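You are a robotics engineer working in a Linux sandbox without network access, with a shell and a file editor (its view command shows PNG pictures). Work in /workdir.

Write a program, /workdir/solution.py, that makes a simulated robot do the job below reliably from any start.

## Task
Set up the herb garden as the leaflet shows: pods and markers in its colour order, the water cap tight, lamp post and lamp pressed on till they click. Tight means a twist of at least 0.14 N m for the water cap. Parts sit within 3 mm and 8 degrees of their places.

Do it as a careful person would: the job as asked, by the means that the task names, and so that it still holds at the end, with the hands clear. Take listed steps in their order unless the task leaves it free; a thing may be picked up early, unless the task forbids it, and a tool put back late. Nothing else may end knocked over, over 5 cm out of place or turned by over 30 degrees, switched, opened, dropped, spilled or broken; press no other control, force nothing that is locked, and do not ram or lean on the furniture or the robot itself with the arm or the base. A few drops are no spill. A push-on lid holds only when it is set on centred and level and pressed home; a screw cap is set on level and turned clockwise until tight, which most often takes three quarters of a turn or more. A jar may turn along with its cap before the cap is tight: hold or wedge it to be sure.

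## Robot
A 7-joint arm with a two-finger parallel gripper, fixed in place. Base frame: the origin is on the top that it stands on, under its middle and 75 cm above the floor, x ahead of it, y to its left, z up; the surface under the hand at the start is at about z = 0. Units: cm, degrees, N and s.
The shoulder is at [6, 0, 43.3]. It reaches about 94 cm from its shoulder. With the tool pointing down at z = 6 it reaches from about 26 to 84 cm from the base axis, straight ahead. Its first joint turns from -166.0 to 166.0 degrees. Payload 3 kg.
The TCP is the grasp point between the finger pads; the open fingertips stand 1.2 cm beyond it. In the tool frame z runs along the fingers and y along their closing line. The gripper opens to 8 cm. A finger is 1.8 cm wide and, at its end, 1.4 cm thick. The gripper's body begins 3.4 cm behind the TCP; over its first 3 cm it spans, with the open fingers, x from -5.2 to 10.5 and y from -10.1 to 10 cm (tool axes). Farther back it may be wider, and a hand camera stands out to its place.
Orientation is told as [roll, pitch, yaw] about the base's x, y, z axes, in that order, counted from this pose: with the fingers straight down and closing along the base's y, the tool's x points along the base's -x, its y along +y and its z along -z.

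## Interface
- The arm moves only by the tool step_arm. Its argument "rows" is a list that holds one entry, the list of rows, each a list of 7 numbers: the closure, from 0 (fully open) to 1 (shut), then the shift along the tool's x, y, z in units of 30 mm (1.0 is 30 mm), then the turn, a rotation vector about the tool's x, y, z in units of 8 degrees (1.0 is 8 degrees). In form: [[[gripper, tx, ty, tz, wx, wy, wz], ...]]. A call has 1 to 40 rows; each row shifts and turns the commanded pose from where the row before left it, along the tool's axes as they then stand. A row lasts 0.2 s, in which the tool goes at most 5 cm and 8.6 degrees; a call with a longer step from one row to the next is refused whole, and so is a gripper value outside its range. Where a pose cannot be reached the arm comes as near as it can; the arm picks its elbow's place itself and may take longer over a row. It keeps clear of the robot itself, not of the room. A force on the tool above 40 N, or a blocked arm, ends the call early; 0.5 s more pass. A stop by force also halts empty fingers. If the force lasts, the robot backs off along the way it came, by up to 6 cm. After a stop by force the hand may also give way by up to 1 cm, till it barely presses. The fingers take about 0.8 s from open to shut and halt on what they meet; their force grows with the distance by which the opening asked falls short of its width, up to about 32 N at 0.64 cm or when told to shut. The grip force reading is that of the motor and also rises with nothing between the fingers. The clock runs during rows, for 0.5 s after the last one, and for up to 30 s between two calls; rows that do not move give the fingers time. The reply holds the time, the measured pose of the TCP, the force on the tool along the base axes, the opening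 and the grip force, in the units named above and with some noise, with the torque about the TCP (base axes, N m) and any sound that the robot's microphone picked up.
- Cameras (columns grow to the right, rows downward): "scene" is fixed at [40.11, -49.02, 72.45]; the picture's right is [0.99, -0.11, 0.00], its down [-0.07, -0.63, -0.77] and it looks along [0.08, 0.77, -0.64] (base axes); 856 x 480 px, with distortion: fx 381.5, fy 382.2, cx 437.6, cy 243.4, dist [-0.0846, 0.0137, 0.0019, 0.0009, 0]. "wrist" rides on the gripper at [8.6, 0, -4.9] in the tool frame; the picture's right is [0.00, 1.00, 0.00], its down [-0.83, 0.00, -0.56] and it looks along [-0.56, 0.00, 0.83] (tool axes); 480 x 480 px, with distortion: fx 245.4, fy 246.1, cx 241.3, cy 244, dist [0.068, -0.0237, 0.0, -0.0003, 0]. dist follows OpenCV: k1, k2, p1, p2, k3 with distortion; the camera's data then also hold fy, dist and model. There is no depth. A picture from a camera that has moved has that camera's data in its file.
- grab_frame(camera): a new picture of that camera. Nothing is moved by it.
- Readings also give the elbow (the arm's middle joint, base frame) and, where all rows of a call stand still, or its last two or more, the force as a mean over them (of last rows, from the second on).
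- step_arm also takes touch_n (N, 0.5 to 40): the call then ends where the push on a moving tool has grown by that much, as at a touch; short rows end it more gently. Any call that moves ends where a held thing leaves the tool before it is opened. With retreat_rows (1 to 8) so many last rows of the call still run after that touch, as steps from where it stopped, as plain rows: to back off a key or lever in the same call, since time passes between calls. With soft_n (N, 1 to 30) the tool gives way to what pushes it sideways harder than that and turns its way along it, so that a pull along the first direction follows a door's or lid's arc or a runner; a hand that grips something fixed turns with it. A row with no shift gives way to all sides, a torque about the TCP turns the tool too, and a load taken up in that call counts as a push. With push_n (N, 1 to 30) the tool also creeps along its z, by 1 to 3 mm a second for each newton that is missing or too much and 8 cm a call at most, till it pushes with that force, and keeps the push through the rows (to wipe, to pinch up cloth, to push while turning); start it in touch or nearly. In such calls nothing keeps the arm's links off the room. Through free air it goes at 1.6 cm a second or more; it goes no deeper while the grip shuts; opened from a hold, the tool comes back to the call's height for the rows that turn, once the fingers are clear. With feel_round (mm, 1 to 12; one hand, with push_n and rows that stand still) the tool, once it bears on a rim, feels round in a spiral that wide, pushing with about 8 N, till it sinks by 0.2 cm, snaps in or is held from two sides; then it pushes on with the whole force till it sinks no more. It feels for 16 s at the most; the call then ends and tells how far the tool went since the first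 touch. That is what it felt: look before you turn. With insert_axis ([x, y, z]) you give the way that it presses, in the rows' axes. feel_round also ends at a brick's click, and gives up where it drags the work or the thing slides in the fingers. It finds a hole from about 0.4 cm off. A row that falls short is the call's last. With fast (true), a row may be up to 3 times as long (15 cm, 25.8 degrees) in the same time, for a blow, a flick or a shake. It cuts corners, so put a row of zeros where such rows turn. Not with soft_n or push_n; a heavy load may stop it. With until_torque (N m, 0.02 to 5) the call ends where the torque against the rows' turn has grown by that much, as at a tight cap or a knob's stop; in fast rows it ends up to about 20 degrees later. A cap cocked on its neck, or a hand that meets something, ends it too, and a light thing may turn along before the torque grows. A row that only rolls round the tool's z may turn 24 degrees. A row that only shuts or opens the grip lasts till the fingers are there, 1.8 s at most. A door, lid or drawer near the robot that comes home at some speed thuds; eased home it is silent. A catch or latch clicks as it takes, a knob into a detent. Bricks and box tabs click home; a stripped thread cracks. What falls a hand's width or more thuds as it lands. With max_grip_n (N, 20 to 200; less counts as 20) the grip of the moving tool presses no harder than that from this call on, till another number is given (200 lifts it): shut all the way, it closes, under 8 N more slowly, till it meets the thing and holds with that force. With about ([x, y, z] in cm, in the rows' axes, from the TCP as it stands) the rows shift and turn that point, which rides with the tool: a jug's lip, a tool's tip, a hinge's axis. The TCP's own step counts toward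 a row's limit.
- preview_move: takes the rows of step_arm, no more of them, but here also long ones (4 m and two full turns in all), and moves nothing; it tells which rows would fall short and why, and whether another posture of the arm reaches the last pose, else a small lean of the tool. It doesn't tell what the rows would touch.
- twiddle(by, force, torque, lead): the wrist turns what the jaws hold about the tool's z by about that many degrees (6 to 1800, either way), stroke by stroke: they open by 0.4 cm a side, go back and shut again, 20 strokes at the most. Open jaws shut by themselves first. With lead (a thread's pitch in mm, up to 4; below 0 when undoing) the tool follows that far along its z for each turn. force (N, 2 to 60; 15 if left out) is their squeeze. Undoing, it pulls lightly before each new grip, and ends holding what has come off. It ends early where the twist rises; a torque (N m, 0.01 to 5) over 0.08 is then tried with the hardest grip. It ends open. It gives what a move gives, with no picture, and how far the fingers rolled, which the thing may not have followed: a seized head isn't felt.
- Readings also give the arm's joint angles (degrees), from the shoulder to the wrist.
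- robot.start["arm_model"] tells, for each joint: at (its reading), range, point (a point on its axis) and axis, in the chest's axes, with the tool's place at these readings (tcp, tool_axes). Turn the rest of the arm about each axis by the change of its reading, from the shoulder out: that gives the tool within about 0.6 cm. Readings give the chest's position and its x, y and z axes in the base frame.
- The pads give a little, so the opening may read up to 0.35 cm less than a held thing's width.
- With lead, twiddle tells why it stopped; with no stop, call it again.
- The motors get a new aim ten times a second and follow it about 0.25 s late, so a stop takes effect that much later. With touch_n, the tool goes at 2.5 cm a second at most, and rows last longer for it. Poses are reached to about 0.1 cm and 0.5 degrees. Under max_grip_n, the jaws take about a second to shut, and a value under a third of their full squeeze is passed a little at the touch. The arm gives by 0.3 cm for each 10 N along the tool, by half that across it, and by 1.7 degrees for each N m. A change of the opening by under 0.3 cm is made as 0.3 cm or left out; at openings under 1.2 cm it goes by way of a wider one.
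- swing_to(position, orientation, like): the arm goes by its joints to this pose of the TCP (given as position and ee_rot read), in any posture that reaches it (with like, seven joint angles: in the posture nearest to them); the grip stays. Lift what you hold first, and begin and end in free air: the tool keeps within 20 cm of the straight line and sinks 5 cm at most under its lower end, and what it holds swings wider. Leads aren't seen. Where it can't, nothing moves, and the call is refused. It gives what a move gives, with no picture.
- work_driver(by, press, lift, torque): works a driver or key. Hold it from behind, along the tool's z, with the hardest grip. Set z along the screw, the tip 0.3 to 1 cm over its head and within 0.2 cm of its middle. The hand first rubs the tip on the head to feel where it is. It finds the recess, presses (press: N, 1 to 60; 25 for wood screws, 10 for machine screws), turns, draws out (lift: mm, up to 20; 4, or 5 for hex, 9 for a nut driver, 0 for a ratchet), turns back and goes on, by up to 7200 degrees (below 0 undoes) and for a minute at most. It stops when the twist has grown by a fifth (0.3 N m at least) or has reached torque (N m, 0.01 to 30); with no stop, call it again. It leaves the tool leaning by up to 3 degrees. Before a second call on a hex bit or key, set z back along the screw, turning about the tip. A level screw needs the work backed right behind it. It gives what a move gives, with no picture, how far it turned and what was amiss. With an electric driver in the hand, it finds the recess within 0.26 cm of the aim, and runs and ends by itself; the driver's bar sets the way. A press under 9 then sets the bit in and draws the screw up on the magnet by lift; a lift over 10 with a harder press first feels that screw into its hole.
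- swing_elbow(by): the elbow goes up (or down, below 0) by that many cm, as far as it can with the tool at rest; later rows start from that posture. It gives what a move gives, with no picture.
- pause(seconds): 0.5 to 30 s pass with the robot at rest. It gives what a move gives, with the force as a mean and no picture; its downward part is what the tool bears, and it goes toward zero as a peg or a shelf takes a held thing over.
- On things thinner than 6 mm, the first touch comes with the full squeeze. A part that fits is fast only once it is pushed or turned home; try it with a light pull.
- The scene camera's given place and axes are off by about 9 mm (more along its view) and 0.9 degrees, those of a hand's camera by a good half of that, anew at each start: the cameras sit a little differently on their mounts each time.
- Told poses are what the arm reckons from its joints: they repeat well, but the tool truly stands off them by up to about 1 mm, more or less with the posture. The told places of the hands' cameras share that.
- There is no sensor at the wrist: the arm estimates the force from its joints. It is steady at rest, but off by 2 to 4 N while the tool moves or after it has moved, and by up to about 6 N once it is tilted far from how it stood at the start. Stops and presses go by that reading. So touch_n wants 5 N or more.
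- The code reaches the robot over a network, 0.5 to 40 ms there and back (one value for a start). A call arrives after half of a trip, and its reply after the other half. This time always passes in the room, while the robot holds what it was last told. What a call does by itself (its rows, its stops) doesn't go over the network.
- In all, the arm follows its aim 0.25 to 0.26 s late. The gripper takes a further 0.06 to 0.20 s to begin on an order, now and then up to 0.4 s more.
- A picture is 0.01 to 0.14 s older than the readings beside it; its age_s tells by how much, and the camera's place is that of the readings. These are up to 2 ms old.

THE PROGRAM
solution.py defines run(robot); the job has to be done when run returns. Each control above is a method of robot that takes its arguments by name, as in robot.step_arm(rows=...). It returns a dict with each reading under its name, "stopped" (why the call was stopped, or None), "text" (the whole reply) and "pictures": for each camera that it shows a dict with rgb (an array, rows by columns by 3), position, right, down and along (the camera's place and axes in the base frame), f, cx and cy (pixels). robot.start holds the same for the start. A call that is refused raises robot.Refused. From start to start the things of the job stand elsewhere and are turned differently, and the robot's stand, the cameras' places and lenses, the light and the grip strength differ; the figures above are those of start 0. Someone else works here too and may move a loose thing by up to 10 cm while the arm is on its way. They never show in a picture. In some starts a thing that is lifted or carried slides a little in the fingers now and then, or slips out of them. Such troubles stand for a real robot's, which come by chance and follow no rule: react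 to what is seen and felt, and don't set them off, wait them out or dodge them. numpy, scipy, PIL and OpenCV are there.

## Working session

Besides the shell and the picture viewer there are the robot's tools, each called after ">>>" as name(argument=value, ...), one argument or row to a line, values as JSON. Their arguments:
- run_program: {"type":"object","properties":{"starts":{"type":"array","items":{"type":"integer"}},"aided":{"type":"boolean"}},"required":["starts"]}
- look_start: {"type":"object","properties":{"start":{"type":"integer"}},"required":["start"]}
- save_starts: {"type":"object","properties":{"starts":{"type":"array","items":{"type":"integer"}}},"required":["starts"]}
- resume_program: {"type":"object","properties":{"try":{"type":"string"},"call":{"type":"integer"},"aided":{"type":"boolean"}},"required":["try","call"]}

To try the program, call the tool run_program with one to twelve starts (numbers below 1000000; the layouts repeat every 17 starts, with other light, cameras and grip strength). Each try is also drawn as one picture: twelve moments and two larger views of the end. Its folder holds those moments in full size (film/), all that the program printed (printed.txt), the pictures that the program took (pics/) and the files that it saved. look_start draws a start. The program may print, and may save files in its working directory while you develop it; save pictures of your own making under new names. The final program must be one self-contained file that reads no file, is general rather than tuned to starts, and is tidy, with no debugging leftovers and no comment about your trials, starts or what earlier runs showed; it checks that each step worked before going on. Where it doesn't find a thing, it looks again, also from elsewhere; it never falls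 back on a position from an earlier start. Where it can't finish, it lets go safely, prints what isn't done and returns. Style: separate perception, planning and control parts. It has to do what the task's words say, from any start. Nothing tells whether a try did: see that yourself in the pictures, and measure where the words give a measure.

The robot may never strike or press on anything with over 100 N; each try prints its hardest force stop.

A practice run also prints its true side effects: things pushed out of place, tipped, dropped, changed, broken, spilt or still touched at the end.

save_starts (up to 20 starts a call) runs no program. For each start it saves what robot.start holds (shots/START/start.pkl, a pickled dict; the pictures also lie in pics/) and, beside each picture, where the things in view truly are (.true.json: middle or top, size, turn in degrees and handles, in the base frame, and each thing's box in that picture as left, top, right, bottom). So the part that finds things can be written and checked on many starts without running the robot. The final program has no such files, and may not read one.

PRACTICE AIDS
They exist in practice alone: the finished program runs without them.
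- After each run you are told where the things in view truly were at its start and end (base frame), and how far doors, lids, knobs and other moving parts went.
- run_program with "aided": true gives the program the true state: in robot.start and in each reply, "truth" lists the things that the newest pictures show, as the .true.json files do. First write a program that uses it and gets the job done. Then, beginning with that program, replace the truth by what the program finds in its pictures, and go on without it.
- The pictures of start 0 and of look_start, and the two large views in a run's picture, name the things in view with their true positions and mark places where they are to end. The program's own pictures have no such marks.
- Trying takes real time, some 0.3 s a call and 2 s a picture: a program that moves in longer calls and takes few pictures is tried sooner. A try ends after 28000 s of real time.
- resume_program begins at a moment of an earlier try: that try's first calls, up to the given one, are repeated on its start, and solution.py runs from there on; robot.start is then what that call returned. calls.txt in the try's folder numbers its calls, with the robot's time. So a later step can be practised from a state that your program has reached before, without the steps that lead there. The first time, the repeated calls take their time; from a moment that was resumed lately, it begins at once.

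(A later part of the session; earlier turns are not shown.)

```bash
cd /workdir && cat src/30_kit.py; cat lib.py lg.py; cat dev_run.py; cat lo.sh
```

```text
# ======================================================================================
# The kit's model. A part's frame has its origin under its middle, z up and y along the trough.
# ======================================================================================

@dataclass
class Body:
    """A convex piece of a thing as the camera sees it: sections (radius, z) or (half x, half y, z)."""
    sections: list
    tint: str = ''              # none: the part's own colour
    weight: float = 1.0         # how much its outline counts
    at: tuple = (0, 0, 0)
    lying: bool = True          # whether its outline shows when the thing lies on its side

    def __post_init__(self):
        table = np.array(self.sections, float)
        self.corners = self.at + np.vstack([
            ring(s[0], s[1], 48) if len(s) == 2 else s * np.array([[1, 1, 1], [-1, 1, 1], [-1, -1, 1], [1, -1, 1]])
            for s in table])
        low, high = self.corners.min(0), self.corners.max(0)
        self.solid = Solid(Pose((low + high) / 2), (high - low) / 2, table.shape[1] == 2)


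class Looks:
    """How a thing looks: its bodies, of which the first is the most telling."""

    def __init__(self, bodies, colour=''):
        self.bodies = [replace(b, tint=b.tint or colour) for b in bodies]
        self.tint, self.anchor = self.bodies[0].tint, bodies[0].solid.pose.p
        self.corners = np.vstack([b.corners[::max(len(b.corners) // 16, 1)] for b in bodies])
        self.solids = Obstacles([b.solid for b in bodies])
        self.opaque = np.array([b.tint not in ('hole', 'glass') for b in self.bodies])

    def shows(self, k, eye, points):
        """Which points of a body's outline the other bodies neither hide nor blend with."""
        others = self.opaque & (np.arange(len(self.bodies)) != k)
        if not others.any():
            return np.ones(len(points), bool)
        alike = np.array([b.tint == self.bodies[k].tint != 'any' for b in self.bodies])
        entry = self.solids.entry(eye, points, -0.03)
        return (entry[others] > 1).all(0) & np.isinf(entry[others & alike]).all(0)


@dataclass(eq=False)
class Kind:
    name: str
    solids: list
    holds: list                 # the solids that the pads may press on
    bodies: list
    tilts: list                 # the ways in which it can rest on a top, as rotation vectors
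    holder: float = 0.0         # how deep it stands in the holder that it comes in
    pitches: tuple = tuple(range(-90, 91, 5))
    spare: float = 0.7          # room between each open pad and the part
    endwise: float = 0.0        # what it costs to hold it along its y

    def __post_init__(self):
        self.round = all(s.round for s in self.solids)
        self.height = max(s.pose.p[2] + s.half[2] for s in self.solids)
        self.cloud = Cloud(np.vstack([s.skin(0.5) for s in self.solids]))
        self.long = np.ptp(self.cloud.points, axis=0).max() > 15


@functools.lru_cache(None)
def looks_of(kind, colour):
    return Looks(kind.bodies, colour)


POT = Kind('net pot', [cylinder(1.9, 0, 4.4), cylinder(2.6, 4.4, 5.8)], [1],
           [Body([(2.58, 4.4), (2.58, 5.8)], 'black'), Body([(1.85, 0), (1.97, 4.4)], 'black', 0.6)],
           [0 * Y, 83 * Y, 180 * Y])
POD = Kind('pod', [cylinder(1.65, 0, 6.8)], [0],
           [Body([(1.61, 3.25), (1.61, 6.7), (1.5, 6.8)]), Body([(1.6, 0), (1.6, 3.25)], 'black', 0.2)],
           [0 * Y, 90 * Y, 180 * Y])
DOME = Kind('dome', [cylinder(2.2, 0, 4.4)], [0],
            [Body([(2.18, 4.12), (1.9, 4.4)], 'glass', lying=False),
             Body([(2.18, 0), (2.18, 4.12), (1.9, 4.4)], 'glass', 0.5)],
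            [0 * Y, 90 * Y, 180 * Y])
MARKER = Kind('marker', [box(-0.22, 0.22, -0.65, 0.65, 0, 1.7), box(-0.3, 0.3, -1.8, 1.8, 1.7, 4.0)], [1],
              [Body([(0.27, 1.75, 1.72), (0.27, 1.75, 4.0)]), Body([(0.22, 0.65, 0), (0.22, 0.65, 1.7)], weight=0.3)],
              [90 * Y], holder=1.5, pitches=tuple(range(-90, 91, 5)) + (-23, 47, 49, 51, 53), spare=0.5)
GAUGE = Kind('float gauge', [cylinder(0.6, 0, 10)], [0], [Body([(0.59, 0), (0.59, 9.92)], 'orange')], [90 * Y], holder=2.4)
CAP = Kind('water cap', [cylinder(1.8, 0, 1.9)], [0], [Body([(1.76, 0.05), (1.76, 1.75), (1.7, 1.9)], 'blue')], [0 * Y, 90 * Y, 180 * Y])
POST = Kind('lamp post', [box(-0.75, 0.75, -1.25, 1.25, 0, 14.9), box(-0.5, 0.5, -1.0, 1.0, 14.9, 16.8)], [0],
            [Body([(0.42, 0.87, 16.7), (0.42, 0.87, 16.8)], 'white', 0.5), Body([(0.48, 0.95, 14.9), (0.48, 0.95, 16.7)], 'any'),
             Body([(0.74, 1.22, 2.9), (0.74, 1.22, 14.9)], 'any'), Body([(0.5, 1.0, 0), (0.5, 1.0, 2.9)], 'any', 0.5)],
            [90 * Y, 90 * X], holder=2.4, pitches=tuple(range(-90, 91, 10)))
LAMP = Kind('lamp', [box(-2, 2, -14, 14, 0, 1.4), box(-2, 2, -2.45, 2.45, 0, 2.7)], [1],
            [Body([(1.96, 13.95, 1.2), (1.88, 13.9, 1.4)], 'white'), Body([(1.95, 13.95, 0.05), (1.96, 13.95, 1.2)], 'any', 0.2),
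             Body([(1.9, 2.42, 1.4), (1.94, 2.42, 2.52), (1.84, 2.32, 2.7)], 'any', 0.6)],
            [0 * Y, 180 * Y, 90 * Y], pitches=tuple(range(-30, 46, 3)), endwise=3.0)
COLOURS = ('green', 'red', 'yellow', 'purple')
# What the kit holds; the parts that are easier to tell come first.
KIT = ([(CAP, '', 1), (GAUGE, '', 1)] + [(kind, colour, 1) for kind in (POD, MARKER) for colour in COLOURS]
       + [(LAMP, '', 1), (DOME, '', 4), (POST, '', 1), (POT, '', 4)])

# The trough's frame has its origin in the middle of its top.
TROUGH_HEIGHT = 7.6
HOLE_RADIUS = 2.02
HOLES = [np.array([-0.2, 14.8 - 7.2 * k, 0]) for k in range(4)]
SLOTS = [hole - 4.7 * X for hole in HOLES]
SOCKET = np.array([4.6, 4.0, 0])
GAUGE_HOLE = np.array([4.0, -14.5, 0])
NECK = np.array([-2.4, -14.5, 1.3])
CAP_LEAD, CAP_THREAD = 0.3, 0.8     # how far the cap sinks in a turn, and at most
LAMP_ON_POST = Pose(14.9 * Z)
TROUGH_SOLIDS = [box(-6.5, 6.5, -19, 19, -TROUGH_HEIGHT, 0, fillet=0.4), cylinder(1.4, 0, NECK[2], *NECK[:2])]
TROUGH_LOOKS = Looks([Body([(HOLE_RADIUS, 0)], at=hole) for hole in HOLES] + [Body([(0.27, 0.715, 0)], at=slot) for slot in SLOTS]
                     + [Body([(0.61, 1.1, 0)], at=SOCKET), Body([(0.62, 0)], at=GAUGE_HOLE), Body([(0.98, 0)], at=NECK)], 'hole')

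# The board under the trough and the leaflet that leans behind it, in the trough's frame.
BOARD_TOP = 1.2
BOARD = box(-23.2, 28.8, -38, 38, -TROUGH_HEIGHT - BOARD_TOP, -TROUGH_HEIGHT)
LEAFLET_FACE = Pose((8.8, 0, -TROUGH_HEIGHT), about(1, 36))
LEAFLET = box(-0.5, 4, -21.3, 21.3, 0, 33).placed(LEAFLET_FACE)
AREA = np.array([[-2.0, 60.0], [-33.0, 68.0]])      # where things are looked for
ROOM = [box(-60, 90, -120, 120, -5, 0), box(64, 90, -120, 120, 0, 150), box(-10, 26, -90, -34.5, 0, 25)]


@dataclass(eq=False)
class Part:
    kind: Kind
    pose: Pose
    colour: str = ''
    depth: float = 0.0          # how deep it stands in a holder or in its place
    facings: tuple = (0,)       # the turns in its seat with which it shows the side that it showed at first
    parkings: int = 0           # how often it has been set down at a station
    sure: bool = True           # False until a doubtful part has been looked at closely
    tumbled: bool = False       # whether it leans on something or lies on top of it

    @property
    def looks(self):
        return looks_of(self.kind, self.colour)

    @property
    def middle(self):
        return self.pose(self.kind.height / 2 * Z)

    @property
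    def upright(self):
        return self.pose.R[2, 2] > 0.9

    @property
    def standing(self):
        return abs(self.pose.R[2, 2]) > 0.99

    @property
    def racked(self):
        return self.kind is MARKER and self.depth == MARKER.holder

    @property
    def parked(self):
        """Whether it is a marker that stands in the filler neck, where it is free to turn and to lean."""
        return self.kind is MARKER and self.depth > MARKER.holder and self.pose.p[2] > BOARD_TOP + TROUGH_HEIGHT - 1

    def solids(self):
        return [s.placed(self.pose) for s in self.kind.solids]

    def holder(self):
        """The block in which it stands at first."""
        half_x, half_y = {MARKER: (1.5, 2.5), GAUGE: (1.7, 1.7), POST: (1.8, 2.3)}[self.kind]
        return box(-half_x, half_x, -half_y, half_y, -0.2, self.depth).placed(self.pose)

    def __str__(self):
        return f'{self.colour} {self.kind.name}'.strip()


@dataclass(eq=False)
class Seat:
    """A place that a part is to take."""
    kind: Kind
    pose: Pose
    lead: float                 # how far the part goes in
    colour: str = ''
    part: Part = None
    tried: bool = False
    fast: bool = True           # False while it is still to be pressed or screwed home
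    turned: float = 0.0         # how far its part has been screwed on

    def filled(self):
        return Part(self.kind, self.pose, self.colour, self.lead)


def steps_of(trough, order):
    """The leaflet's steps, each a list of seats."""
    def at(place, depth):
        return trough * Pose(place - depth * Z)

    post = at(SOCKET, 2.9)
    return [[Seat(POT, at(hole, 4.4), 4.4) for hole in HOLES],
            [Seat(POD, at(hole, 4.0), 5.4, colour) for hole, colour in zip(HOLES, order)],
            [Seat(DOME, at(hole, -0.4), 2.4) for hole in HOLES],
            [Seat(MARKER, at(slot, 1.65), 1.65, colour) for slot, colour in zip(SLOTS, order)],
            [Seat(GAUGE, at(GAUGE_HOLE, 7.24), 7.24)],
            [Seat(CAP, at(NECK, 0.5), 0.5, fast=False)],
            [Seat(POST, post, 2.9, fast=False)],
            [Seat(LAMP, post * LAMP_ON_POST, 1.9, fast=False)]]


@dataclass
class Scene:
    """All that is known of the room."""
    trough: Pose = None
    holders: list = field(default_factory=list)
    parts: list = field(default_factory=list)
    steps: list = field(default_factory=list)
    unseen: float = 26.0        # up to this height the work space counts as taken

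    @property
    def seats(self):
        return [seat for step in self.steps for seat in step]

    def loose(self):
        return [part for part in self.parts if all(seat.part is not part for seat in self.seats)]

    def parts_for(self, seats):
        return [part for part in self.loose() if any((s.kind, s.colour) == (part.kind, part.colour) for s in seats)]

    def missing(self):
        counts = [(kind, colour, count - sum(p.kind is kind and p.colour == colour for p in self.parts))
                  for kind, colour, count in KIT]
        return [entry for entry in counts if entry[2] > 0]

    def neighbours(self, part):
        """The markers next to a marker in the rack; they leave a gap that is only as wide as a finger."""
        return [other for other in self.parts if other is not part and other.racked and part.racked
                and np.linalg.norm(other.middle - part.middle) < 5.8]

    def add(self, part):
        if not part.kind.round:
            agreement = part.pose.R[:, 1] @ self.trough.R[:, 1] * part.upright
            part.facings = (0,) if agreement > 0.5 else (180,) if agreement < -0.5 else (0, 180)
        self.parts.append(part)
        if part.kind.holder and part.depth == part.kind.holder:
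            self.holders.append(part.holder())

    def remove(self, part):
        self.parts.remove(part)
        for seat in self.seats:
            if seat.part is part:
                seat.part = None

    def move_trough(self, pose):
        """The trough has slid to that pose, with its seats and all that it carries."""
        change, self.trough = pose * self.trough.inv(), pose
        for thing in self.seats + [part for part in self.parts if part.depth not in (0, part.kind.holder)]:
            thing.pose = change * thing.pose

    def fixed(self):
        kit = [s.placed(self.trough) for s in TROUGH_SOLIDS + [BOARD, LEAFLET]] if self.trough else []
        return STAND + ROOM + kit + self.holders + [box(*AREA.ravel(), 0, self.unseen)] * (self.unseen > 0)

    def obstacles(self, without=None):
        return Obstacles(self.fixed() + [s for part in self.parts if part is not without for s in part.solids()])

    def levels(self, xy, margin):
        """The heights of table, board and trough, and which of the places lie on each, give or take the margin."""
        points = np.c_[xy, np.full(len(xy), BOARD_TOP - 0.01)]
        on_board = abs(self.trough.inv()(points) - BOARD.pose.p)[:, :2] - BOARD.half[:2]
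        on_trough = abs(self.trough.inv()(points))[:, :2] - TROUGH_SOLIDS[0].half[:2]
        on_board, on_trough = on_board.max(1), on_trough.max(1)
        return [(0.0, on_board > -margin), (BOARD_TOP, (on_board < margin) & (on_trough > -margin)),
                (BOARD_TOP + TROUGH_HEIGHT, on_trough < margin)]
import glob,time,sys,pickle
for _f in sorted(glob.glob('/workdir/src/[0-9]*.py')): exec(compile(open(_f).read(),_f,'exec'))
exec(open('/workdir/dev_world.py').read())
np.set_printoptions(suppress=True,linewidth=180,precision=2)
"""Helpers for log.pk files. exec after lib.py."""
import builtins,re
def tell_reply(*a): pass
def rundir(run,start=None): return glob.glob('/workdir/runs/%03d_start%s'%(run,start if start is not None else '*'))[0]
def entries(d):
    L=[]; f=open(d+'/log.pk','rb')
    for _ in range(5000):
        try: L.append(pickle.load(f))
        except Exception: break
    return L
KINDS={k.name:k for k,_,_ in KIT}
def eye_of(e): return Eye(Pose(*e['mount']),e['balance'])
def view_of(e,eye=None): return View(eye or eye_of(e),dict(e['pic'],rgb=cv2.imdecode(e['pic']['rgb'],1)),Pose(*e['tool']),e['gap'])
def scene_of(e):
    sc=Scene(Pose(*e['trough']),unseen=0)
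    sc.parts=[Part(KINDS[n],Pose(p,R),c,d) for n,c,d,p,R in e['parts']]
    sc.holders=[Solid(Pose(p,R),h) for p,R,h in e['holders']]
    sc.steps=steps_of(sc.trough,COLOURS)
    for s in sc.seats:
        s.part=next((p for p in sc.parts if p.kind is s.kind and np.linalg.norm(p.pose.p-s.pose.p)<0.6),None)
    return sc
def held_of(e):
    if e['held']: n,c,p,R=e['held']; return Part(KINDS[n],Pose(*e['tool'])*Pose(p,R),c)
def picture(e,win=None,scale=1.0,over=True,gamma=0.8,label='',extra=()):
    v=view_of(e); im=cv2.imdecode(e['pic']['rgb'],1)[...,::-1]
    x,y,w,h=win or (0,0,480,480)
    im=cv2.resize((255*(im[y:y+h,x:x+w]/255.)**gamma).astype(np.uint8),None,fx=scale,fy=scale,interpolation=cv2.INTER_CUBIC if scale>1 else cv2.INTER_AREA)
    if over and e['trough']:
        for part in scene_of(e).parts+[held_of(e)]*bool(e['held'])+list(extra):
            for c in contours_of(part.looks,part.pose,[v],Obstacles([]),floor_of(part)):
                for u in (v.project(part.pose(c.points))-[x,y]+0.5)*scale-0.5: cv2.circle(im,tuple(int(round(t)) for t in u),0 if scale<1.5 else 1,(255,0,255) if part in extra else (255,255,0),-1)
    cv2.putText(im,label+' %s %.0f'%(e['tag'],e['t']),(3,13),0,0.45,(0,255,255),1); return im
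def sheet(ims,cols,f='/workdir/tmp/m.png'):
    h=max(i.shape[0] for i in ims); w=max(i.shape[1] for i in ims); rows=-(-len(ims)//cols)
    M=np.zeros((rows*h,cols*w,3),np.uint8)
    for k,i in enumerate(ims): M[k//cols*h:k//cols*h+i.shape[0],k%cols*w:k%cols*w+i.shape[1]]=i
    cv2.imwrite(f,M)
def print(*x,**k): builtins.print(re.sub(r'(\d\.\d\d)\d+',r'\1',' '.join(map(str,x)).replace('np.float64','').replace('np.float32','')),flush=True)
import pickle,time
np.set_printoptions(suppress=True,linewidth=200,precision=2)
import builtins,signal,os,re,sys,traceback
LIMIT=4800
def _late(*a): builtins.print('WATCHDOG',flush=True); os._exit(3)
signal.signal(signal.SIGALRM,_late); signal.alarm(LIMIT)
_T0=time.time(); _NOW=[0,0,0]
def print(*x):
    s=re.sub(r'(\d\.\d\d)\d+',r'\1',' '.join(map(str,x)).replace('np.float64','').replace('np.float32',''))
    open('out.txt','a').write(s+'\n')
    if not s.startswith(' '): builtins.print(s)
KEYS=('time_s','position','ee_rot','contact_force','moment','finger_gap','gripper_force','joint angles','elbow','chest position','chest axes','mean force')
def tell_reply(a):
    r=a.reply; _NOW[0]=r['time_s']; _NOW[2]+=1
    x=[l.replace("the force on the tool changed by as much as was asked; the commanded pose now lies on the row's line, as far along as the tool got",'TOUCH').replace('; the commanded pose is now the measured one','') for l in r['text'].split('\n') if l.split(':')[0] not in KEYS and not l.startswith(('joints allow','stops so far'))]
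    if x and r is not a.robot.start: print('        %.1f'%r['time_s'],a.tool.p,'F',r['contact_force'],'gap',r['finger_gap'],x)
def log_picture(lo,pic):
    a=lo.arm; h=lo.pilot.hold; tag=sys._getframe(2).f_code.co_name
    if tag=='look_from': tag=sys._getframe(3).f_code.co_name
    P=lambda t:(t.p,t.R)
    e=dict(tag=tag,t=_NOW[0],tool=P(a.tool),gap=a.gap,q=a.q,pic=dict(pic,rgb=cv2.imencode('.png',pic['rgb'])[1]),mount=P(lo.eye.mount),balance=lo.eye.balance,
           trough=lo.scene.trough and P(lo.scene.trough),parts=[(p.kind.name,p.colour,p.depth,p.pose.p,p.pose.R) for p in lo.scene.parts],holders=[(s.pose.p,s.pose.R,s.half) for s in lo.scene.holders],
           held=h and (h.part.kind.name,h.part.colour,h.pose.p,h.pose.R))
    pickle.dump(e,open('log.pk','ab')); print('        pic',_NOW[1],tag,'%.1f'%_NOW[0]); _NOW[1]+=1
def tell_access(g,a): print('     access',describe(a.way[-1]),'leg',(a.way[0].p-a.way[1].p).round(1),a.postures[posture_cost(a.postures).argmin()].round())
def tell_move(g,m):
    print('  == %.0f s (real %.0f)'%(_NOW[0],time.time()-_T0),m.part,m.part.middle,'seat' if m.seat else 'station','score %.1f width %.2f'%(m.transfer.score,m.transfer.grasp.width))
    tell_access(g,m.transfer.pick); tell_access(g,m.transfer.place)
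_run=run
def run(robot):
    try: _run(robot)
    except Exception: print(traceback.format_exc())
    print('end %.0f s, real %.0f s'%(_NOW[0],time.time()-_T0))
#!/bin/bash
# lo.sh RUN START [from-pattern] : condensed log
f=$(printf "/workdir/runs/%03d_start%s/out.txt" $1 $2)
grep -v "found \|near \|option" $f | sed -n "/${3:-trough}/,\$p" | awk '/^ +pic /{p=p" #"$2; next} {print $0 p; p=""}' | sed 's/stopped in row/sir/; s/the tool went since the first touch/went/; s/it sank and bears again, or is held from two sides/SANK/; s/  */ /g' | cut -c1-${W:-190} | head -${N:-200}
```

```bash
cd /workdir && cat src/40_perception.py
```

```text
# ======================================================================================
# Perception
# ======================================================================================

COARSE = 5          # pixels to a cell of a depth picture
PAD = 34            # empty cells round the searched space
FINE = (0.5, 0.3, 0.2, 0.1)     # how far edges are looked for in the rounds of a fit
PLAIN = 18          # a part is in plain view when so many points of its outline are
CELL = 0.6          # the size of the cells in which the work space is searched
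# For each colour: its hue, how far the hue may stray, and the least saturation and brightness.
HUES = {'red': (356, 14.5, 0.42, 0.2), 'orange': (19.5, 5.5, 0.66, 0.25), 'yellow': (50, 12, 0.52, 0.22),
        'green': (135, 35, 0.3, 0.1), 'blue': (226, 14, 0.3, 0.3), 'purple': (272, 22, 0.28, 0.16)}


def ramp(value, zero, one):
    return np.clip((value - zero) / (one - zero), 0, 1)


def sample(image, uv):
    """The image's values at the places uv (last axis: column, row)."""
    count = uv.size // 2
    grid = np.zeros((count // 1024 + 1, 1024, 2), np.float32)
    grid.reshape(-1, 2)[:count] = uv.reshape(-1, 2)
    values = cv2.remap(image, grid, None, cv2.INTER_LINEAR, borderMode=cv2.BORDER_REPLICATE)
    return values.reshape(-1, *image.shape[2:])[:count].reshape(uv.shape[:-1] + image.shape[2:])


@dataclass
class Eye:
    """The hand's camera: how it sits on its mount, and the gains that take its colour cast out."""
    mount: Pose = field(default_factory=Pose)
    balance: np.ndarray = field(default_factory=lambda: np.ones(3, np.float32))


class View:
    """A picture of the hand's camera."""

    def __init__(self, eye, picture, tool, opening):
        self.eye, self.tool = eye, tool
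        u, _, vt = np.linalg.svd(np.array([picture['right'], picture['down'], picture['along']], float).T)
        self.told = Pose(picture['position'], u @ vt)
        self.focal = np.array([picture['f'], picture.get('fy', picture['f'])], float)
        self.centre = np.array([picture['cx'], picture['cy']], float)
        self.distortion = np.array(picture.get('dist', np.zeros(5)), float)
        self.rgb = cv2.GaussianBlur(np.asarray(picture['rgb'], np.float32) / 255, (0, 0), 0.6)
        self.size = np.array(self.rgb.shape[1::-1])
        self.hand = Obstacles([s.placed(tool) for s in hand_solids(opening)])
        self.tints = {}

    @property
    def camera(self):
        return self.told * self.eye.mount

    def project(self, points, camera=None):
        local = (camera or self.camera).inv()(points)
        flat = np.clip(local[..., :2] / np.maximum(local[..., 2:], 0.01), -1.3, 1.3)
        x, y = flat[..., 0], flat[..., 1]
        k1, k2, p1, p2, k3 = self.distortion
        r2 = x * x + y * y
        radial = 1 + r2 * (k1 + r2 * (k2 + r2 * k3))
        bent = np.stack([x * radial + 2 * p1 * x * y + p2 * (r2 + 2 * x * x),
                         y * radial + 2 * p2 * x * y + p1 * (r2 + 2 * y * y)], -1)
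        return np.where(local[..., 2:] > 1, bent * self.focal + self.centre, -99.0)

    def frames(self, uv):
        return ((uv > 3) & (uv < self.size - 4)).all(-1)

    def sees(self, points, things, grow=0.12):
        eye = self.camera.p
        return (self.frames(self.project(points)) & (self.hand.entry(eye, points, 0.15) > 1).all(0)
                & (things.entry(eye, points, grow) > 1).all(0))

    def depths(self, things, grow):
        """A coarse picture of how far each ray goes before it meets one of the things."""
        grid = np.stack(np.meshgrid(*[np.arange(COARSE / 2, n, COARSE) for n in self.size]), -1)
        matrix = np.array([[self.focal[0], 0, self.centre[0]], [0, self.focal[1], self.centre[1]], [0, 0, 1]])
        flat = cv2.undistortPoints(grid.reshape(-1, 1, 2), matrix, self.distortion)[:, 0]
        rays = self.camera(unit(np.c_[flat, np.ones(len(flat))]))
        return np.concatenate([things.entry(self.camera.p, some, grow).min(0, initial=999)
                               for some in np.array_split(rays, 12)]).reshape(grid.shape[:2])

    def tint(self, name):
        """How well each pixel agrees with a tint, from 0 to 1."""
        if name not in self.tints:
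            self.tints[name] = tint_map(self.rgb * self.eye.balance, name).astype(np.float32)
        return self.tints[name]

    def slopes(self, name):
        """The gradient of a tint's picture."""
        if (name, 'slopes') not in self.tints:
            self.tints[name, 'slopes'] = np.dstack(np.gradient(cv2.GaussianBlur(self.tint(name), (0, 0), 0.8))[::-1])
        return self.tints[name, 'slopes']

    def outline(self, corners, pose, spacing=4.0):
        """Points on the outline of a convex body (in its frame), and the outward directions in the picture."""
        local = (self.camera.inv() * pose)(corners)
        flat = local[:, :2] / np.maximum(local[:, 2:], 0.5) * self.focal
        loop = cv2.convexHull(flat.astype(np.float32), returnPoints=False)[:, 0]
        loop = np.r_[loop, loop[0]]
        length = np.r_[0, np.cumsum(np.linalg.norm(np.diff(flat[loop], axis=0), axis=1) + 1e-9)]
        count = int(np.clip(length[-1] / spacing, 8, 120))
        at = (np.arange(count) + 0.5) * length[-1] / count
        k = np.searchsorted(length, at) - 1
        a, b = corners[loop[k]], corners[loop[k + 1]]
        points = a + ((at - length[k]) / (length[k + 1] - length[k]))[:, None] * (b - a)
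        tangent = unit(self.project(pose(points + 0.02 * unit(b - a))) - self.project(pose(points)))
        return points, tangent[:, ::-1] * [1, -1]

    def edges(self, uv, normals, tint, reach):
        """How far along each normal the likeliest edge of a patch of that tint lies, and how clear it is."""
        steps = np.arange(-np.ceil(reach) - 2.5, np.ceil(reach) + 2.6, 0.5)
        places = uv[:, None] + normals[:, None] * steps[:, None]
        colours, member = sample(self.rgb, places), sample(self.tint(tint), places)
        change = np.linalg.norm(colours[:, 5:-3] - colours[:, 3:-5], axis=2)
        level = (colours[:, 8:] + colours[:, :-8]).mean(2) / 2
        contrast = np.linalg.norm(colours[:, 7:-1] - colours[:, 1:-7], axis=2) / (level + 0.12)
        polarity = 1.0 if tint == 'any' else ramp(member[:, :-8] - member[:, 8:], 0.0, 0.2)
        steps, clear = steps[5:-5], (ramp(contrast, 0.06, 0.3) * polarity)[:, 1:-1]
        before, here, after = change[:, :-2], change[:, 1:-1], change[:, 2:]
        clear *= (here >= before) & (here > after)
        rows, best = np.arange(len(uv)), (clear * here ** 0.5 * np.exp(-(steps / reach) ** 2)).argmax(1)
        before, here, after = before[rows, best], here[rows, best], after[rows, best]
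        return steps[best] + 0.25 * np.clip((before - after) / np.minimum(before - 2 * here + after, -1e-9), -1, 1), clear[rows, best]


def tint_map(rgb, name):
    hue, saturation, value = np.moveaxis(cv2.cvtColor(rgb, cv2.COLOR_RGB2HSV), 2, 0)
    blueness = (rgb[..., 2] - rgb[..., 0]) / (value + 0.1)
    if name in HUES:
        middle, stray, vivid, bright = HUES[name]
        return (ramp(abs((hue - middle + 180) % 360 - 180), 1.2 * stray, 0.7 * stray)
                * ramp(saturation, vivid - 0.08, vivid + 0.08) * ramp(value, 0.6 * bright, 1.2 * bright))
    if name == 'black':
        return ramp(np.log(value + 0.04), np.log(0.42), np.log(0.09))
    if name == 'glass':
        return ramp(blueness, -0.35, 0.16) * ramp(value, 0.15, 0.5) * ramp(saturation * (blueness > 0), 0.5, 0.35)
    if name == 'white':
        return ramp(value, 0.35, 0.75) * ramp(saturation + 0.2 * (blueness < 0), 0.5, 0.3)
    return 1 - np.sqrt(value) if name == 'any' else 1 - value


@dataclass
class Contour:
    """The visible part of one body's outline in one view."""
    view: View
    body: Body
    points: np.ndarray
    normals: np.ndarray


def contours_of(looks, pose, views, things, floor=-np.inf):
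    found = []
    for view in views:
        if not view.frames(view.project(pose(looks.corners))).any():
            continue
        eye = pose.inv()(view.camera.p)
        for k, body in enumerate(looks.bodies):
            if not body.lying and abs(pose.R[2, 2]) < 0.7:
                continue
            points, normals = view.outline(body.corners, pose)
            keep = view.sees(pose(points), things) & looks.shows(k, eye, points) & (pose(points)[:, 2] > floor)
            if keep.sum() > 2:
                found.append(Contour(view, body, points[keep], normals[keep]))
    return found


def find_edges(contour, pose, reach):
    """The edges near a contour: their places in the picture, their offsets and how clear they are."""
    view, points = contour.view, pose(contour.points)
    uv = view.project(points)
    pixels = np.clip(reach * view.focal[0] / np.linalg.norm(points.mean(0) - view.camera.p), 1.6, 25)
    offsets, clear = view.edges(uv, contour.normals, contour.body.tint, pixels)
    return uv + offsets[:, None] * contour.normals, offsets, clear, pixels


def fit(looks, views, things, model, count, reaches, floor=-np.inf):
    """Fits the outlines to the edges in the views. model(x) gives the pose and the camera's mount for
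    count numbers x that are expected to be about 0, give or take 1. Returns the numbers."""
    x = np.zeros(count)
    eye = views[0].eye
    for reach in reaches:
        pose, eye.mount = model(x)
        trials = [model(x + 1e-3 * e) for e in np.eye(count)]
        errors, slopes, weights, scales = [], [], [], []
        for c in contours_of(looks, pose, views, things, floor):
            target, offsets, clear, pixels = find_edges(c, pose, reach)
            moved = np.array([c.view.project(p(c.points), c.view.told * mount) for p, mount in trials])
            slopes.append((((moved - target) * c.normals).sum(2) + offsets).T / 1e-3)
            errors.append(offsets)
            weights.append(clear * c.body.weight)
            scales.append(np.full(len(clear), 0.25 + pixels / 5))
        if not errors:
            break
        errors, slopes, weights, scales = map(np.concatenate, (errors, slopes, weights, scales))
        step = np.zeros(count)
        for widen in (3, 2, 1, 1, 1):
            w = weights / (1 + ((errors - slopes @ step) / (widen * scales)) ** 2) / (2 * scales) ** 2
            step = np.linalg.solve(slopes.T * w @ slopes + np.eye(count), slopes.T * w @ errors - x)
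        x += step
    eye.mount = model(x)[1]
    return x


@dataclass
class Match:
    """How well a thing at some pose agrees with the pictures."""
    share: float                # of its visible outline that lies on edges
    visible: float              # the number of points on that outline
    views: int                  # in how many views most of what is visible does so


def match_of(looks, pose, views, things, floor=-np.inf):
    hits, totals = np.zeros((2, len(views)))
    for c in contours_of(looks, pose, views, things, floor):
        _, offsets, clear, pixels = find_edges(c, pose, 0.1)
        hits[views.index(c.view)] += c.body.weight * (clear * ramp(abs(offsets) / pixels, 1.1, 0.5)).sum()
        totals[views.index(c.view)] += c.body.weight * len(clear)
    return Match(hits.sum() / (totals.sum() + 3), totals.sum(), int((hits > 0.4 * totals + 2).sum()))


def shifted(pose, motion, centre):
    """The pose after a shift and a turn (six numbers) about a point."""
    return pose.turned(turn(motion[3:]), centre).moved(motion[:3])


def fit_trough(views, trough, things, reaches, with_mount):
    """The trough's pose from its openings; with views from many sides, the camera's mount as well."""
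    mount = views[0].eye.mount
    spread = np.r_[1.0, 1.0, 0.01 if with_mount else 0.5, 0, 0, 2.0, np.repeat([0.5, 0.6], 3) * with_mount]

    def model(x):
        x = x * spread
        return shifted(trough, x[:6], trough.p), mount * Pose(x[6:9], turn(x[9:]))

    return model(fit(TROUGH_LOOKS, views, things, model, 12, reaches))[0]


def track_trough(views, scene, held):
    """The trough where it has slid to, and the match there of its openings and of the parts that sit snugly in it."""
    trough, snug = scene.trough, [seat.part for seat in scene.seats if seat.part and seat.kind in (POT, MARKER, GAUGE, CAP)]
    filled = Obstacles([s for part in snug for s in part.solids()])
    looks = Looks([body for body in TROUGH_LOOKS.bodies if filled.distance(trough(body.at)) > 0]
                  + [replace(part.looks.bodies[0], at=trough.inv()(part.pose.p)) for part in snug])
    things = Obstacles([s for part in scene.parts + held if part not in snug for s in part.solids()])
    mount, spread, floor = views[0].eye.mount, np.array([0.4, 0.4, 0, 0, 0, 0.4]), trough.p[2] - 0.05

    def model(x):
        return shifted(trough, x * spread, trough.p), mount

    pose = model(fit(looks, views, things, model, 6, (0.9, 0.6, 0.4, 0.2, 0.1), floor))[0]
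    return pose, match_of(looks, pose, views, things, floor)


def find_trough(view):
    """Looks for the trough's row of holes in one view."""
    step, radius = 0.15, HOLE_RADIUS
    xs, ys = np.arange(*AREA[0], step), np.arange(*AREA[1], step)
    plane = np.stack([*np.meshgrid(xs, ys), np.full((len(ys), len(xs)), BOARD_TOP + TROUGH_HEIGHT)], -1)
    uv = view.project(plane)
    grey = cv2.GaussianBlur(sample(view.rgb.mean(2), uv), (0, 0), 1.5)
    slope = np.array(np.gradient(grey))[::-1]
    slope *= view.frames(uv) / (np.linalg.norm(slope, axis=0) + 0.01)
    offset = np.array(np.meshgrid(*[np.arange(-18, 19) * step] * 2))
    rim = np.exp(-((np.hypot(*offset) - radius) / step) ** 2)
    roundness = sum(cv2.filter2D(s, -1, o / radius * rim / rim.sum()) for s, o in zip(slope, offset))
    peaks = (roundness > 0.55) & (roundness == cv2.dilate(roundness, np.ones((21, 21))))
    holes = plane[peaks][np.argsort(-roundness[peaks])[:8]]
    found = []
    for first, last in itertools.permutations(holes, 2):
        if abs(np.linalg.norm(first - last) / np.linalg.norm(HOLES[0] - HOLES[-1]) - 1) < 0.08:
            R = turn_onto(Y, first - last) if (first - last)[1] > 0 else turn_onto(-Y, first - last) @ about(2, 180)
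            guess = Pose((first + last) / 2 - R @ (HOLES[0] + HOLES[-1]) / 2, R)
            pose = fit_trough([view], guess, Obstacles([]), (0.8, 0.5, 0.3, 0.2), False)
            found.append((match_of(TROUGH_LOOKS, pose, [view], Obstacles([])).share, pose))
    support, pose = max(found, key=lambda f: f[0], default=(0, None))
    return Pose([*pose.p[:2], BOARD_TOP + TROUGH_HEIGHT], pose.R) if support > 0.72 else None


def balance_of(views, trough):
    """The gains that make the trough's top grey."""
    points = trough([(x, y, 0) for x in (-3.3, 2.8) for y in range(-10, 17, 2)])
    white = np.median(np.vstack([sample(v.rgb, v.project(points))[v.sees(points, Obstacles([]))] for v in views]), 0)
    return (white.mean() / white).astype(np.float32)


def read_leaflet(view, trough):
    """The colours in the leaflet's plan of the garden, beginning at the end that is far from the blue cap, or None."""
< truncated lines 290-307 >
...(s < score / 2 for s, other in readings if other != order) else None


def floor_of(part):
    return part.pose.p[2] + part.depth + 0.1 if part.depth else -np.inf


def fit_part(part, views, things, reaches, spread=None, frame=None):
    """The part moved to where its outlines fit best, and the match there. The spread tells how far it may shift
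    along and turn about the axes of the frame; without one it keeps resting as it does."""
    frame = frame or Pose(part.pose(part.looks.anchor))
    if spread is None:
        spread = (1, 1, 0, 0, 0, 0 if part.kind.round else 12) if part.standing else (1, 1, 0.1, 1, 1, 15)
    free = np.diag(spread)[np.flatnonzero(spread)]
    mount = views[0].eye.mount

    def model(x):
        motion = x @ free
        return shifted(part.pose, np.r_[frame.R @ motion[:3], frame.R @ motion[3:]], frame.p), mount

    pose = model(fit(part.looks, views, things, model, len(free), reaches, floor_of(part)))[0]
    return replace(part, pose=pose), match_of(part.looks, pose, views, things, floor_of(part))


def sweep(part, views, things, reach, step=0.15):
    """The part slid over its top to where its outlines lie best on edges, and the share of them that then do."""
    line = np.arange(-int(reach / step), int(reach / step) + 1) * step
    shifts = np.stack(np.meshgrid(line, line), -1).reshape(-1, 2).astype(np.float32)
    score, total = np.zeros(len(shifts)), 8.0
    for c in contours_of(part.looks, part.pose, views, things, floor_of(part)):
        every = 1 + len(c.points) // 40
        points, normals = part.pose(c.points[::every]), c.normals[::every].astype(np.float32)
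        uv = c.view.project(points)
        rates = np.array([(c.view.project(points + axis) - c.view.project(points - axis)).ravel() / 2 for axis in (X, Y)])
        slopes = sample(c.view.slopes(c.body.tint), uv + (shifts @ rates).reshape(len(shifts), -1, 2))
        fall = -(slopes[..., 0] * normals[:, 0] + slopes[..., 1] * normals[:, 1])
        evidence = np.tanh(abs(fall) / 0.03) if c.body.tint == 'any' else np.tanh(np.maximum(fall, -0.02) / 0.07)
        score += every * c.body.weight * evidence.sum(1)
        total += every * c.body.weight * len(points)
    best = (score / total - 0.01 * (shifts ** 2).sum(1) / reach ** 2).argmax()
    return replace(part, pose=part.pose.moved(np.r_[shifts[best], 0])), score[best] / total


def align(part, views, things, reach):
    """As sweep, but the part may turn on its top as well."""
    best = sweep(part, views, things, reach)
    for angle in () if part.kind.round and part.standing else (16, 8, 4):
        part = best[0]
        turned = [replace(part, pose=part.pose.turned(about(2, a), part.middle)) for a in (angle, -angle)]
        best = max([best] + [sweep(t, views, things, 0.9) for t in turned], key=lambda f: f[1])
    return best


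def refit(part, views, things):
    """The part where the views show it, near the place where it was, and the match there."""
    fitted, match = fit_part(part, views, things, FINE)
    if part.parked:
        shoulder = Pose(part.pose(part.depth * Z), turn_onto(part.pose.R[:, 2], Z) @ part.pose.R)
        leaning = [replace(part, pose=shoulder * Pose(R=about(1, lean)) * Pose(-part.depth * Z)) for lean in (0, 18, -18, 28, -28)]
        fits = [fit_part(guess, views, things, FINE, (0.3, 0.3, 0.05, 0.5, 4 * (k > 0), 12), shoulder) for k, guess in enumerate(leaning)]
        return max(fits, key=lambda f: f[1].share + 0.15 * f[0].standing)
    if match.share < 0.55 and match.visible > PLAIN:
        farther, other = fit_part(sweep(part, views, things, 1.5)[0], views, things, FINE)
        if other.share > match.share + 0.15:
            return farther, other
    return fitted, match


def fit_held(part, view, things, suspect):
    """The part where the view shows it in the fingers, or None if it doesn't tell. Unless the part is
    suspected to have slid, it takes clear evidence to believe that it has."""
    closing, pivot = view.tool.R[:, 1], view.tool(PAD_MIDDLE * Z)
    level = Pose(pivot, turn_onto(Y, closing * [1, 1, 0] + 1e-6))
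    near = (0.1, 0.03, 0.02, 0.2, 1.0, 0.2) if part.kind in (MARKER, CAP) else (0.01, 0.01, 0.01, 0.1, 0.2, 0.1)
    stayed, staying = fit_part(part, [view], things, FINE[1:], near, level)
    slides = [(0, 0), (0.5, 0), (1.0, 0)] + [(0, side * angle) for angle in (12, 26, 42) for side in (1, -1)]
    guesses = [replace(part, pose=part.pose.moved(-drop * Z).turned(turn(angle * closing), pivot))
               for drop, angle in slides[:5 if staying.share > 0.4 else None]]
    slid, match = max((fit_part(guess, [view], things, FINE, (0.3, 0.03, 0.3, 0.5, 4, 0.5), level) for guess in guesses),
                      key=lambda f: f[1].share - 0.006 * part.pose.gap_to(f[0].pose)[1])
    print('         held: staying %.2f slid %.2f' % (staying.share, match.share), 'foot', slid.pose.p - part.pose.p, 'turn', view.tool.R.T @ turn_of(slid.pose.R @ part.pose.R.T), 'stayed', stayed.pose.p - part.pose.p) #dev
    convincing = max(staying.share + (0.15 if suspect else 0.33), 0.72 if part.kind is MARKER else 0.55)
    return slid if match.share > convincing else stayed if staying.share > 0.7 else None


def probes_of(bodies, pose, floor):
    """Points inside the bodies, and points round them."""
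    corners = pose(np.vstack([b.corners for b in bodies]))
    points = np.random.default_rng(0).uniform(corners.min(0) - 1.5, corners.max(0) + 1.5, (20000, 3))
    points = points[points[:, 2] > floor]
    distance = Obstacles([b.solid.placed(pose) for b in bodies]).distance(points)
    return points[distance < 0.15 + 0.3 * distance.min()][:40], points[abs(distance - 1.0) < 0.2]


@functools.lru_cache(None)
def rests_of(kind):
    """The ways in which a kind of part can rest with its anchor over the origin: the pose and the depth in a holder,
    points that then show the part's tint and points round them that don't."""
    looks = looks_of(kind, 'own')
    found = []
    for tilt, depth in [(tilt, 0.0) for tilt in kind.tilts] + [(0 * Y, kind.holder)] * (kind.holder > 0):
        R = turn(tilt)
        standing = abs(R[2, 2]) > 0.99
        corners = looks.corners @ R.T
        pose = Pose(-(R @ looks.anchor) * [1, 1, 0] - (corners[:, 2].min() - 0.2 * (kind is MARKER and standing)) * Z, R)
        bodies = [b for b in looks.bodies if b.tint == looks.tint or not standing and b.tint == 'any']
        inner, outer = probes_of(bodies[:1] if kind is DOME and standing else bodies, pose, depth)
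        outer = outer[outer[:, 2] > inner[:, 2].mean()][:40]
        turns = [0] if standing and kind.round else range(0, 180 if standing else 360, 6 if kind in (LAMP, POST) else 15)
        found += [(Pose(R=about(2, yaw)) * pose, depth, inner @ about(2, yaw).T, outer @ about(2, yaw).T) for yaw in turns]
    return found


def likeness(votes, cells, inner, outer):
    """For each cell: how well the votes round it agree with a shape, given by points inside and round it."""
    strides = np.array(votes.strides) // votes.itemsize
    inner, outer = (votes.take((cells @ strides)[:, None] + np.rint(p / CELL).astype(int) @ strides, mode='wrap') for p in (inner, outer))
    return inner.mean(1) - 0.6 * outer.mean(1)


class Search:
    """Finds parts in views from several sides. Each cell of the space gets the share of the views in which it
    shows a tint; where these fit the shape of a resting part, the part's outlines are fitted to the pictures."""

    def __init__(self, views, area=AREA):
        self.views = views
        self.low = np.r_[area[:, 0], 0.3]
        axes = [np.arange(a, b, CELL) for a, b in zip(self.low, np.r_[area[:, 1], 19.0])]
        cells = np.stack(np.meshgrid(*axes, indexing='ij'), -1)
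        self.shape, cells = cells.shape[:3], cells.reshape(-1, 3)
        self.sights = []
        for view in views:
            uv = np.vstack([view.project(some).astype(np.float32) for some in np.array_split(cells, 20)])
            inside = np.flatnonzero(view.frames(uv)).astype(np.int32)
            column, row = (uv[inside] // COARSE).astype(np.int16).T
            self.sights.append((inside, uv[inside], row * int(view.size[0] // COARSE) + column,
                                np.linalg.norm(cells[inside] - view.camera.p, axis=1).astype(np.float32)))

    def votes(self, tint, scene):
        tints = {'white', 'glass'} if tint in ('white', 'glass') else {tint}
        alike = [s for part in scene.parts for s in part.solids() if any(b.tint in tints for b in part.looks.bodies)]
        alike += [s.placed(scene.trough) for s in [LEAFLET] + TROUGH_SOLIDS * (tint in ('white', 'glass'))]
        alike += STAND * (tint in ('black', 'white', 'glass'))
        things, alike = scene.obstacles(), Obstacles(alike)
        total, count = np.zeros((2, np.prod(self.shape)), np.float32)
        for view, (inside, uv, ray, distance) in zip(self.views, self.sights):
            depth = np.minimum(view.depths(things, 0.0), view.depths(view.hand, 0.25))
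            depth[view.depths(alike, 0.3) < depth + 0.5] = 0
            seen = distance < depth.ravel()[ray]
            total[inside] += seen * sample(ramp(view.tint(tint), 0.45, 0.8), uv)
            count[inside] += seen
        return np.pad((total / (count + 0.5)).reshape(self.shape), (0, PAD))

    def guesses(self, kind, colour, scene, votes):
        """Poses in which the part may rest, the likeliest first; a few for each spot."""
        columns = np.argwhere(votes.max(2) > 0.4)
        xy = self.low[:2] + CELL * columns
        found = []
        for level, valid in scene.levels(xy, 0.6):
            places, cells = xy[valid], np.c_[columns[valid], np.zeros(valid.sum(), int)]
            for pose, depth, *points in rests_of(kind) if valid.any() else []:
                if depth and level != BOARD_TOP:
                    continue
                score = likeness(votes, cells, *(p + (level - self.low[2]) * Z for p in points))
                found += [(score[k], places[k], level, pose, depth) for k in np.argsort(-score)[:250] if score[k] > 0.1]
        middles, spots = np.zeros((0, 2)), []
        for score, place, level, pose, depth in sorted(found, key=lambda f: -f[0]):
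            middle = place + pose(kind.height / 2 * Z)[:2]
            near = np.flatnonzero(np.hypot(*(middles - middle).T) < 2.6)
            if not len(near):
                middles, near = np.vstack([middles, middle]), [len(spots)]
                spots.append({})
            rivals = spots[near[0]].setdefault((level, round(pose.R[2, 2], 1), round(pose.R[2, 1], 1)), [])
            if len(rivals) < (1 if abs(pose.R[2, 2]) > 0.99 and kind.round else 8):
                if all((pose.R * other.pose.R).sum() < 2.88 for _, other in rivals):
                    rivals.append((score, Part(kind, pose.moved(np.r_[place, level]), colour, depth)))
        spots = [sorted(sum(spot.values(), []), key=lambda f: -f[0]) for spot in spots]
        return [[part for score, part in spot if score > 0.35 * spot[0][0]] for spot in spots]

    def best_rest(self, guesses, things):
        """Of the guesses for one spot the one that fits best, and its match."""
        swept = sorted((sweep(guess, self.views, things, 2.2) for guess in guesses), key=lambda f: -f[1])
        rivals = [part for part, score in swept[:4] if score > max(0.25, swept[0][1] - 0.2)]
        fits = [fit_part(align(part, self.views, things, 0.6)[0], self.views, things, FINE) for part in rivals]
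        if DEBUG: print('      ', guesses[0], guesses[0].middle, [(round(f[1], 2), round(angle_between(f[0].pose.R[:, 2], Z))) for f in swept[:5]], [(round(f[1].share, 2), f[1].views, round(angle_between(f[0].pose.R[:, 2], Z))) for f in fits]) #dev
        fits += [fit_part(replace(part, pose=part.pose.turned(about(2, 180), part.middle)), self.views, things, FINE)
                 for part, _ in fits if part.kind is DOME and not part.standing]
        return max(fits, key=lambda f: f[1].share + 0.1 * f[0].upright, default=(None, Match(0, 0, 0)))

    def tumbled(self, kind, colour, votes, things):
        """The best fit of a part that need not rest flat on a top, and its match."""
        looks = looks_of(kind, colour)
        bodies = [b for b in looks.bodies if b.tint in (looks.tint, 'any')]
        centre = np.vstack([b.corners for b in bodies]).mean(0)
        inner, outer = probes_of(bodies, Pose(-centre), -np.inf)
        cells = np.argwhere(votes > 0.6)
        cells = cells[::1 + len(cells) // 1500]
        guesses = []
        for R in Rotation.random(500, 0).as_matrix() if len(cells) else []:
            score = likeness(votes, cells, inner @ R.T, outer[:60] @ R.T)
            guesses.append((score.max(), Part(kind, Pose(self.low + CELL * cells[score.argmax()] - R @ centre, R), colour)))
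        distinct = []
        for score, part in sorted(guesses, key=lambda f: -f[0]):
            axes = [2] if kind.round else [0, 2]
            if len(distinct) < 14 and score > 0.2 and all(
                    np.linalg.norm(part.middle - other.middle) > 1.5 or (abs(part.pose.R[:, 0] @ other.pose.R[:, 0]) < 0.93 and 0 in axes)
                    or part.pose.R[:, 2] @ other.pose.R[:, 2] < 0.93 for other in distinct):
                distinct.append(part)
        fits = [fit_part(part, self.views, things, (1.0, 0.7, 0.5) + FINE, (1, 1, 1, 20, 20, 20), Pose(part.middle)) for part in distinct]
        part, match = max(fits, key=lambda f: f[1].share, default=(None, Match(0, 0, 0)))
        return part and replace(part, tumbled=True, sure=False), match

    def find(self, kind, colour, count, scene):
        """Up to so many parts of a kind that are not yet in the scene."""
        for view in self.views:
            view.tints.clear()
        things, votes, found = scene.obstacles(), self.votes(looks_of(kind, colour).tint, scene), []
        for guesses in self.guesses(kind, colour, scene, votes)[:count + 6]:
            if any(np.linalg.norm(guesses[0].middle - part.middle) < 3 for part, _ in found):
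                continue
            part, match = self.best_rest(guesses, things)
            if match.share > 0.4 and match.views > 1 and things.distance(part.middle) > -0.3:
                found.append((replace(part, sure=part.upright and match.share > 0.62), match.share + 0.15 * part.upright))
            if sum(part.sure for part, _ in found) >= count:
                break
        if sum(merit > 0.7 for _, merit in found) < count:
            part, match = self.tumbled(kind, colour, votes, things)
            print('      tumbled', part, part and (part.middle, part.pose.R[:, 2]), match, [m for _, m in found]) #dev
            if match.share > 0.55 and match.views > 1:
                found.append((part, match.share - 0.15))
        best = []
        for part, _ in sorted(found, key=lambda f: -f[1]):
            if len(best) < count and all(np.linalg.norm(part.middle - other.middle) > 3 for other in best):
                best.append(part)
        return best
```

```bash
cd /workdir && W=230 N=70 ./lo.sh 27 204 "lamp \[" | tail -70
```

```text
 == 600 s (real 959) lamp [24.51 8.78 2.5 ] station score -11.1 width 4.90
 access p=[23.36 8.78 4.65] yaw 180 pitch 6 roll 0 leg [0. 2.9 4.8] [ 21. 17. 2. 162. -147. 5. -10.]
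 access p=[23.36 14.78 4.65] yaw 180 pitch 6 roll 0 leg [0. 0. 5.6] [ 44. 17. -11. 159. -149. 0. 2.]
 track [-0.07 -0. ] -0.04 0.91 91 #70
 locate lamp [-0.09 -0.03 0. ] [ 0. 0. -0.07] 0.82 137 / 0.82 137
 locate lamp [-0. -0.02 0. ] [ 0. 0. -0.03] 0.77 252 / 0.70 115 #71
 gripped 4.74 [ 2. -0.1 -0.2]
 625.4 [23.28 8.77 6.45] F [2.0, -0.8, -1.1] gap 2.33 ['sir 7: the held thing left the tool']
625 s: the lamp has shifted in the fingers
628 s: the lamp slipped out of the fingers
 633.5 [23.19 8.83 17.33] F [1.9, -1.3, -0.9] gap 0.0 ["out of reach, approached as far as the arm can: row 4 (row 4: the arm would meet the robot's body; short by 0.6 cm and 0.0 degrees)"]
 634.9 [23.2 8.82 17.33] F [1.8, -1.4, -0.9] gap 0.0 ["out of reach, approached as far as the arm can: row 1 (row 1: the arm would meet the robot's body; short by 0.6 cm and 0.0 degrees)"]
 636.5 [23.2 8.82 17.33] F [1.9, -1.5, -0.9] gap 0.0 ["out of reach, approached as far as the arm can: row 1 (row 1: the arm would meet the robot's body; short by 0.6 cm and 0.0 degrees)"]
 638.0 [23.2 8.82 17.33] F [2.0, -1.3, -1.0] gap 0.0 ["out of reach, approached as far as the arm can: row 1 (row 1: the arm would meet the robot's body; short by 0.6 cm and 0.0 degrees)"]
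 639.6 [23.2 8.82 17.33] F [2.0, -1.3, -1.1] gap 0.0 ["out of reach, approached as far as the arm can: row 1 (row 1: the arm would meet the robot's body; short by 0.6 cm and 0.0 degrees)"]
 640.7 [23.2 8.82 17.33] F [1.9, -1.4, -1.1] gap 0.0 ["out of reach, approached as far as the arm can: row 1 (row 1: the arm would meet the robot's body; short by 0.6 cm and 0.0 degrees)"]
 642.5 [23.2 8.82 17.33] F [2.0, -1.4, -0.9] gap 0.0 ["out of reach, approached as far as the arm can: row 1 (row 1: the arm would meet the robot's body; short by 0.6 cm and 0.0 degrees)"]
 643.7 [23.2 8.82 17.33] F [1.8, -1.2, -1.2] gap 0.0 ["out of reach, approached as far as the arm can: row 1 (row 1: the arm would meet the robot's body; short by 0.6 cm and 0.0 degrees)"]
Traceback (most recent call last):
 File "solution.py", line 2704, in run
 try: _run(robot)
 ~~~~^^^^^^^
 File "solution.py", line 2647, in run
 gardener.work()
 ~~~~~~~~~~~~~^^
 File "solution.py", line 2399, in work
 self.advance()
 ~~~~~~~~~~~~^^
 File "solution.py", line 2424, in advance
 self.lookout.study(self.lookout.doubts.pop())
 ~~~~~~~~~~~~~~~~~~^^^^^^^^^^^^^^^^^^^^^^^^^^^
 File "solution.py", line 2316, in study
 self.take_stock(views, np.clip(place[:2, None] + [-25, 25], AREA[:, :1], AREA[:, 1:]))
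 ~~~~~~~~~~~~~~~^^^^^^^^^^^^^^^^^^^^^^^^^^^^^^^^^^^^^^^^^^^^^^^^^^^^^^^^^^^^^^^^^^^^^^^
 File "solution.py", line 2261, in take_stock
 self.track(views)
 ~~~~~~~~~~^^^^^^^
 File "solution.py", line 2275, in track
 pose, match = track_trough(views, self.scene, [self.pilot.held_part()] if self.pilot.hold else [])
 ~~~~~~~~~~~~^^^^^^^^^^^^^^^^^^^^^^^^^^^^^^^^^^^^^^^^^^^^^^^^^^^^^^^^^^^^^^^^^^^^^^^^
 File "solution.py", line 876, in track_trough
 mount, spread, floor = views[0].eye.mount, np.array([0.4, 0.4, 0, 0, 0, 0.4]), trough.p[2] - 0.05
 ~~~~~^^^
IndexError: list index out of range

end 644 s, real 1020 s
```

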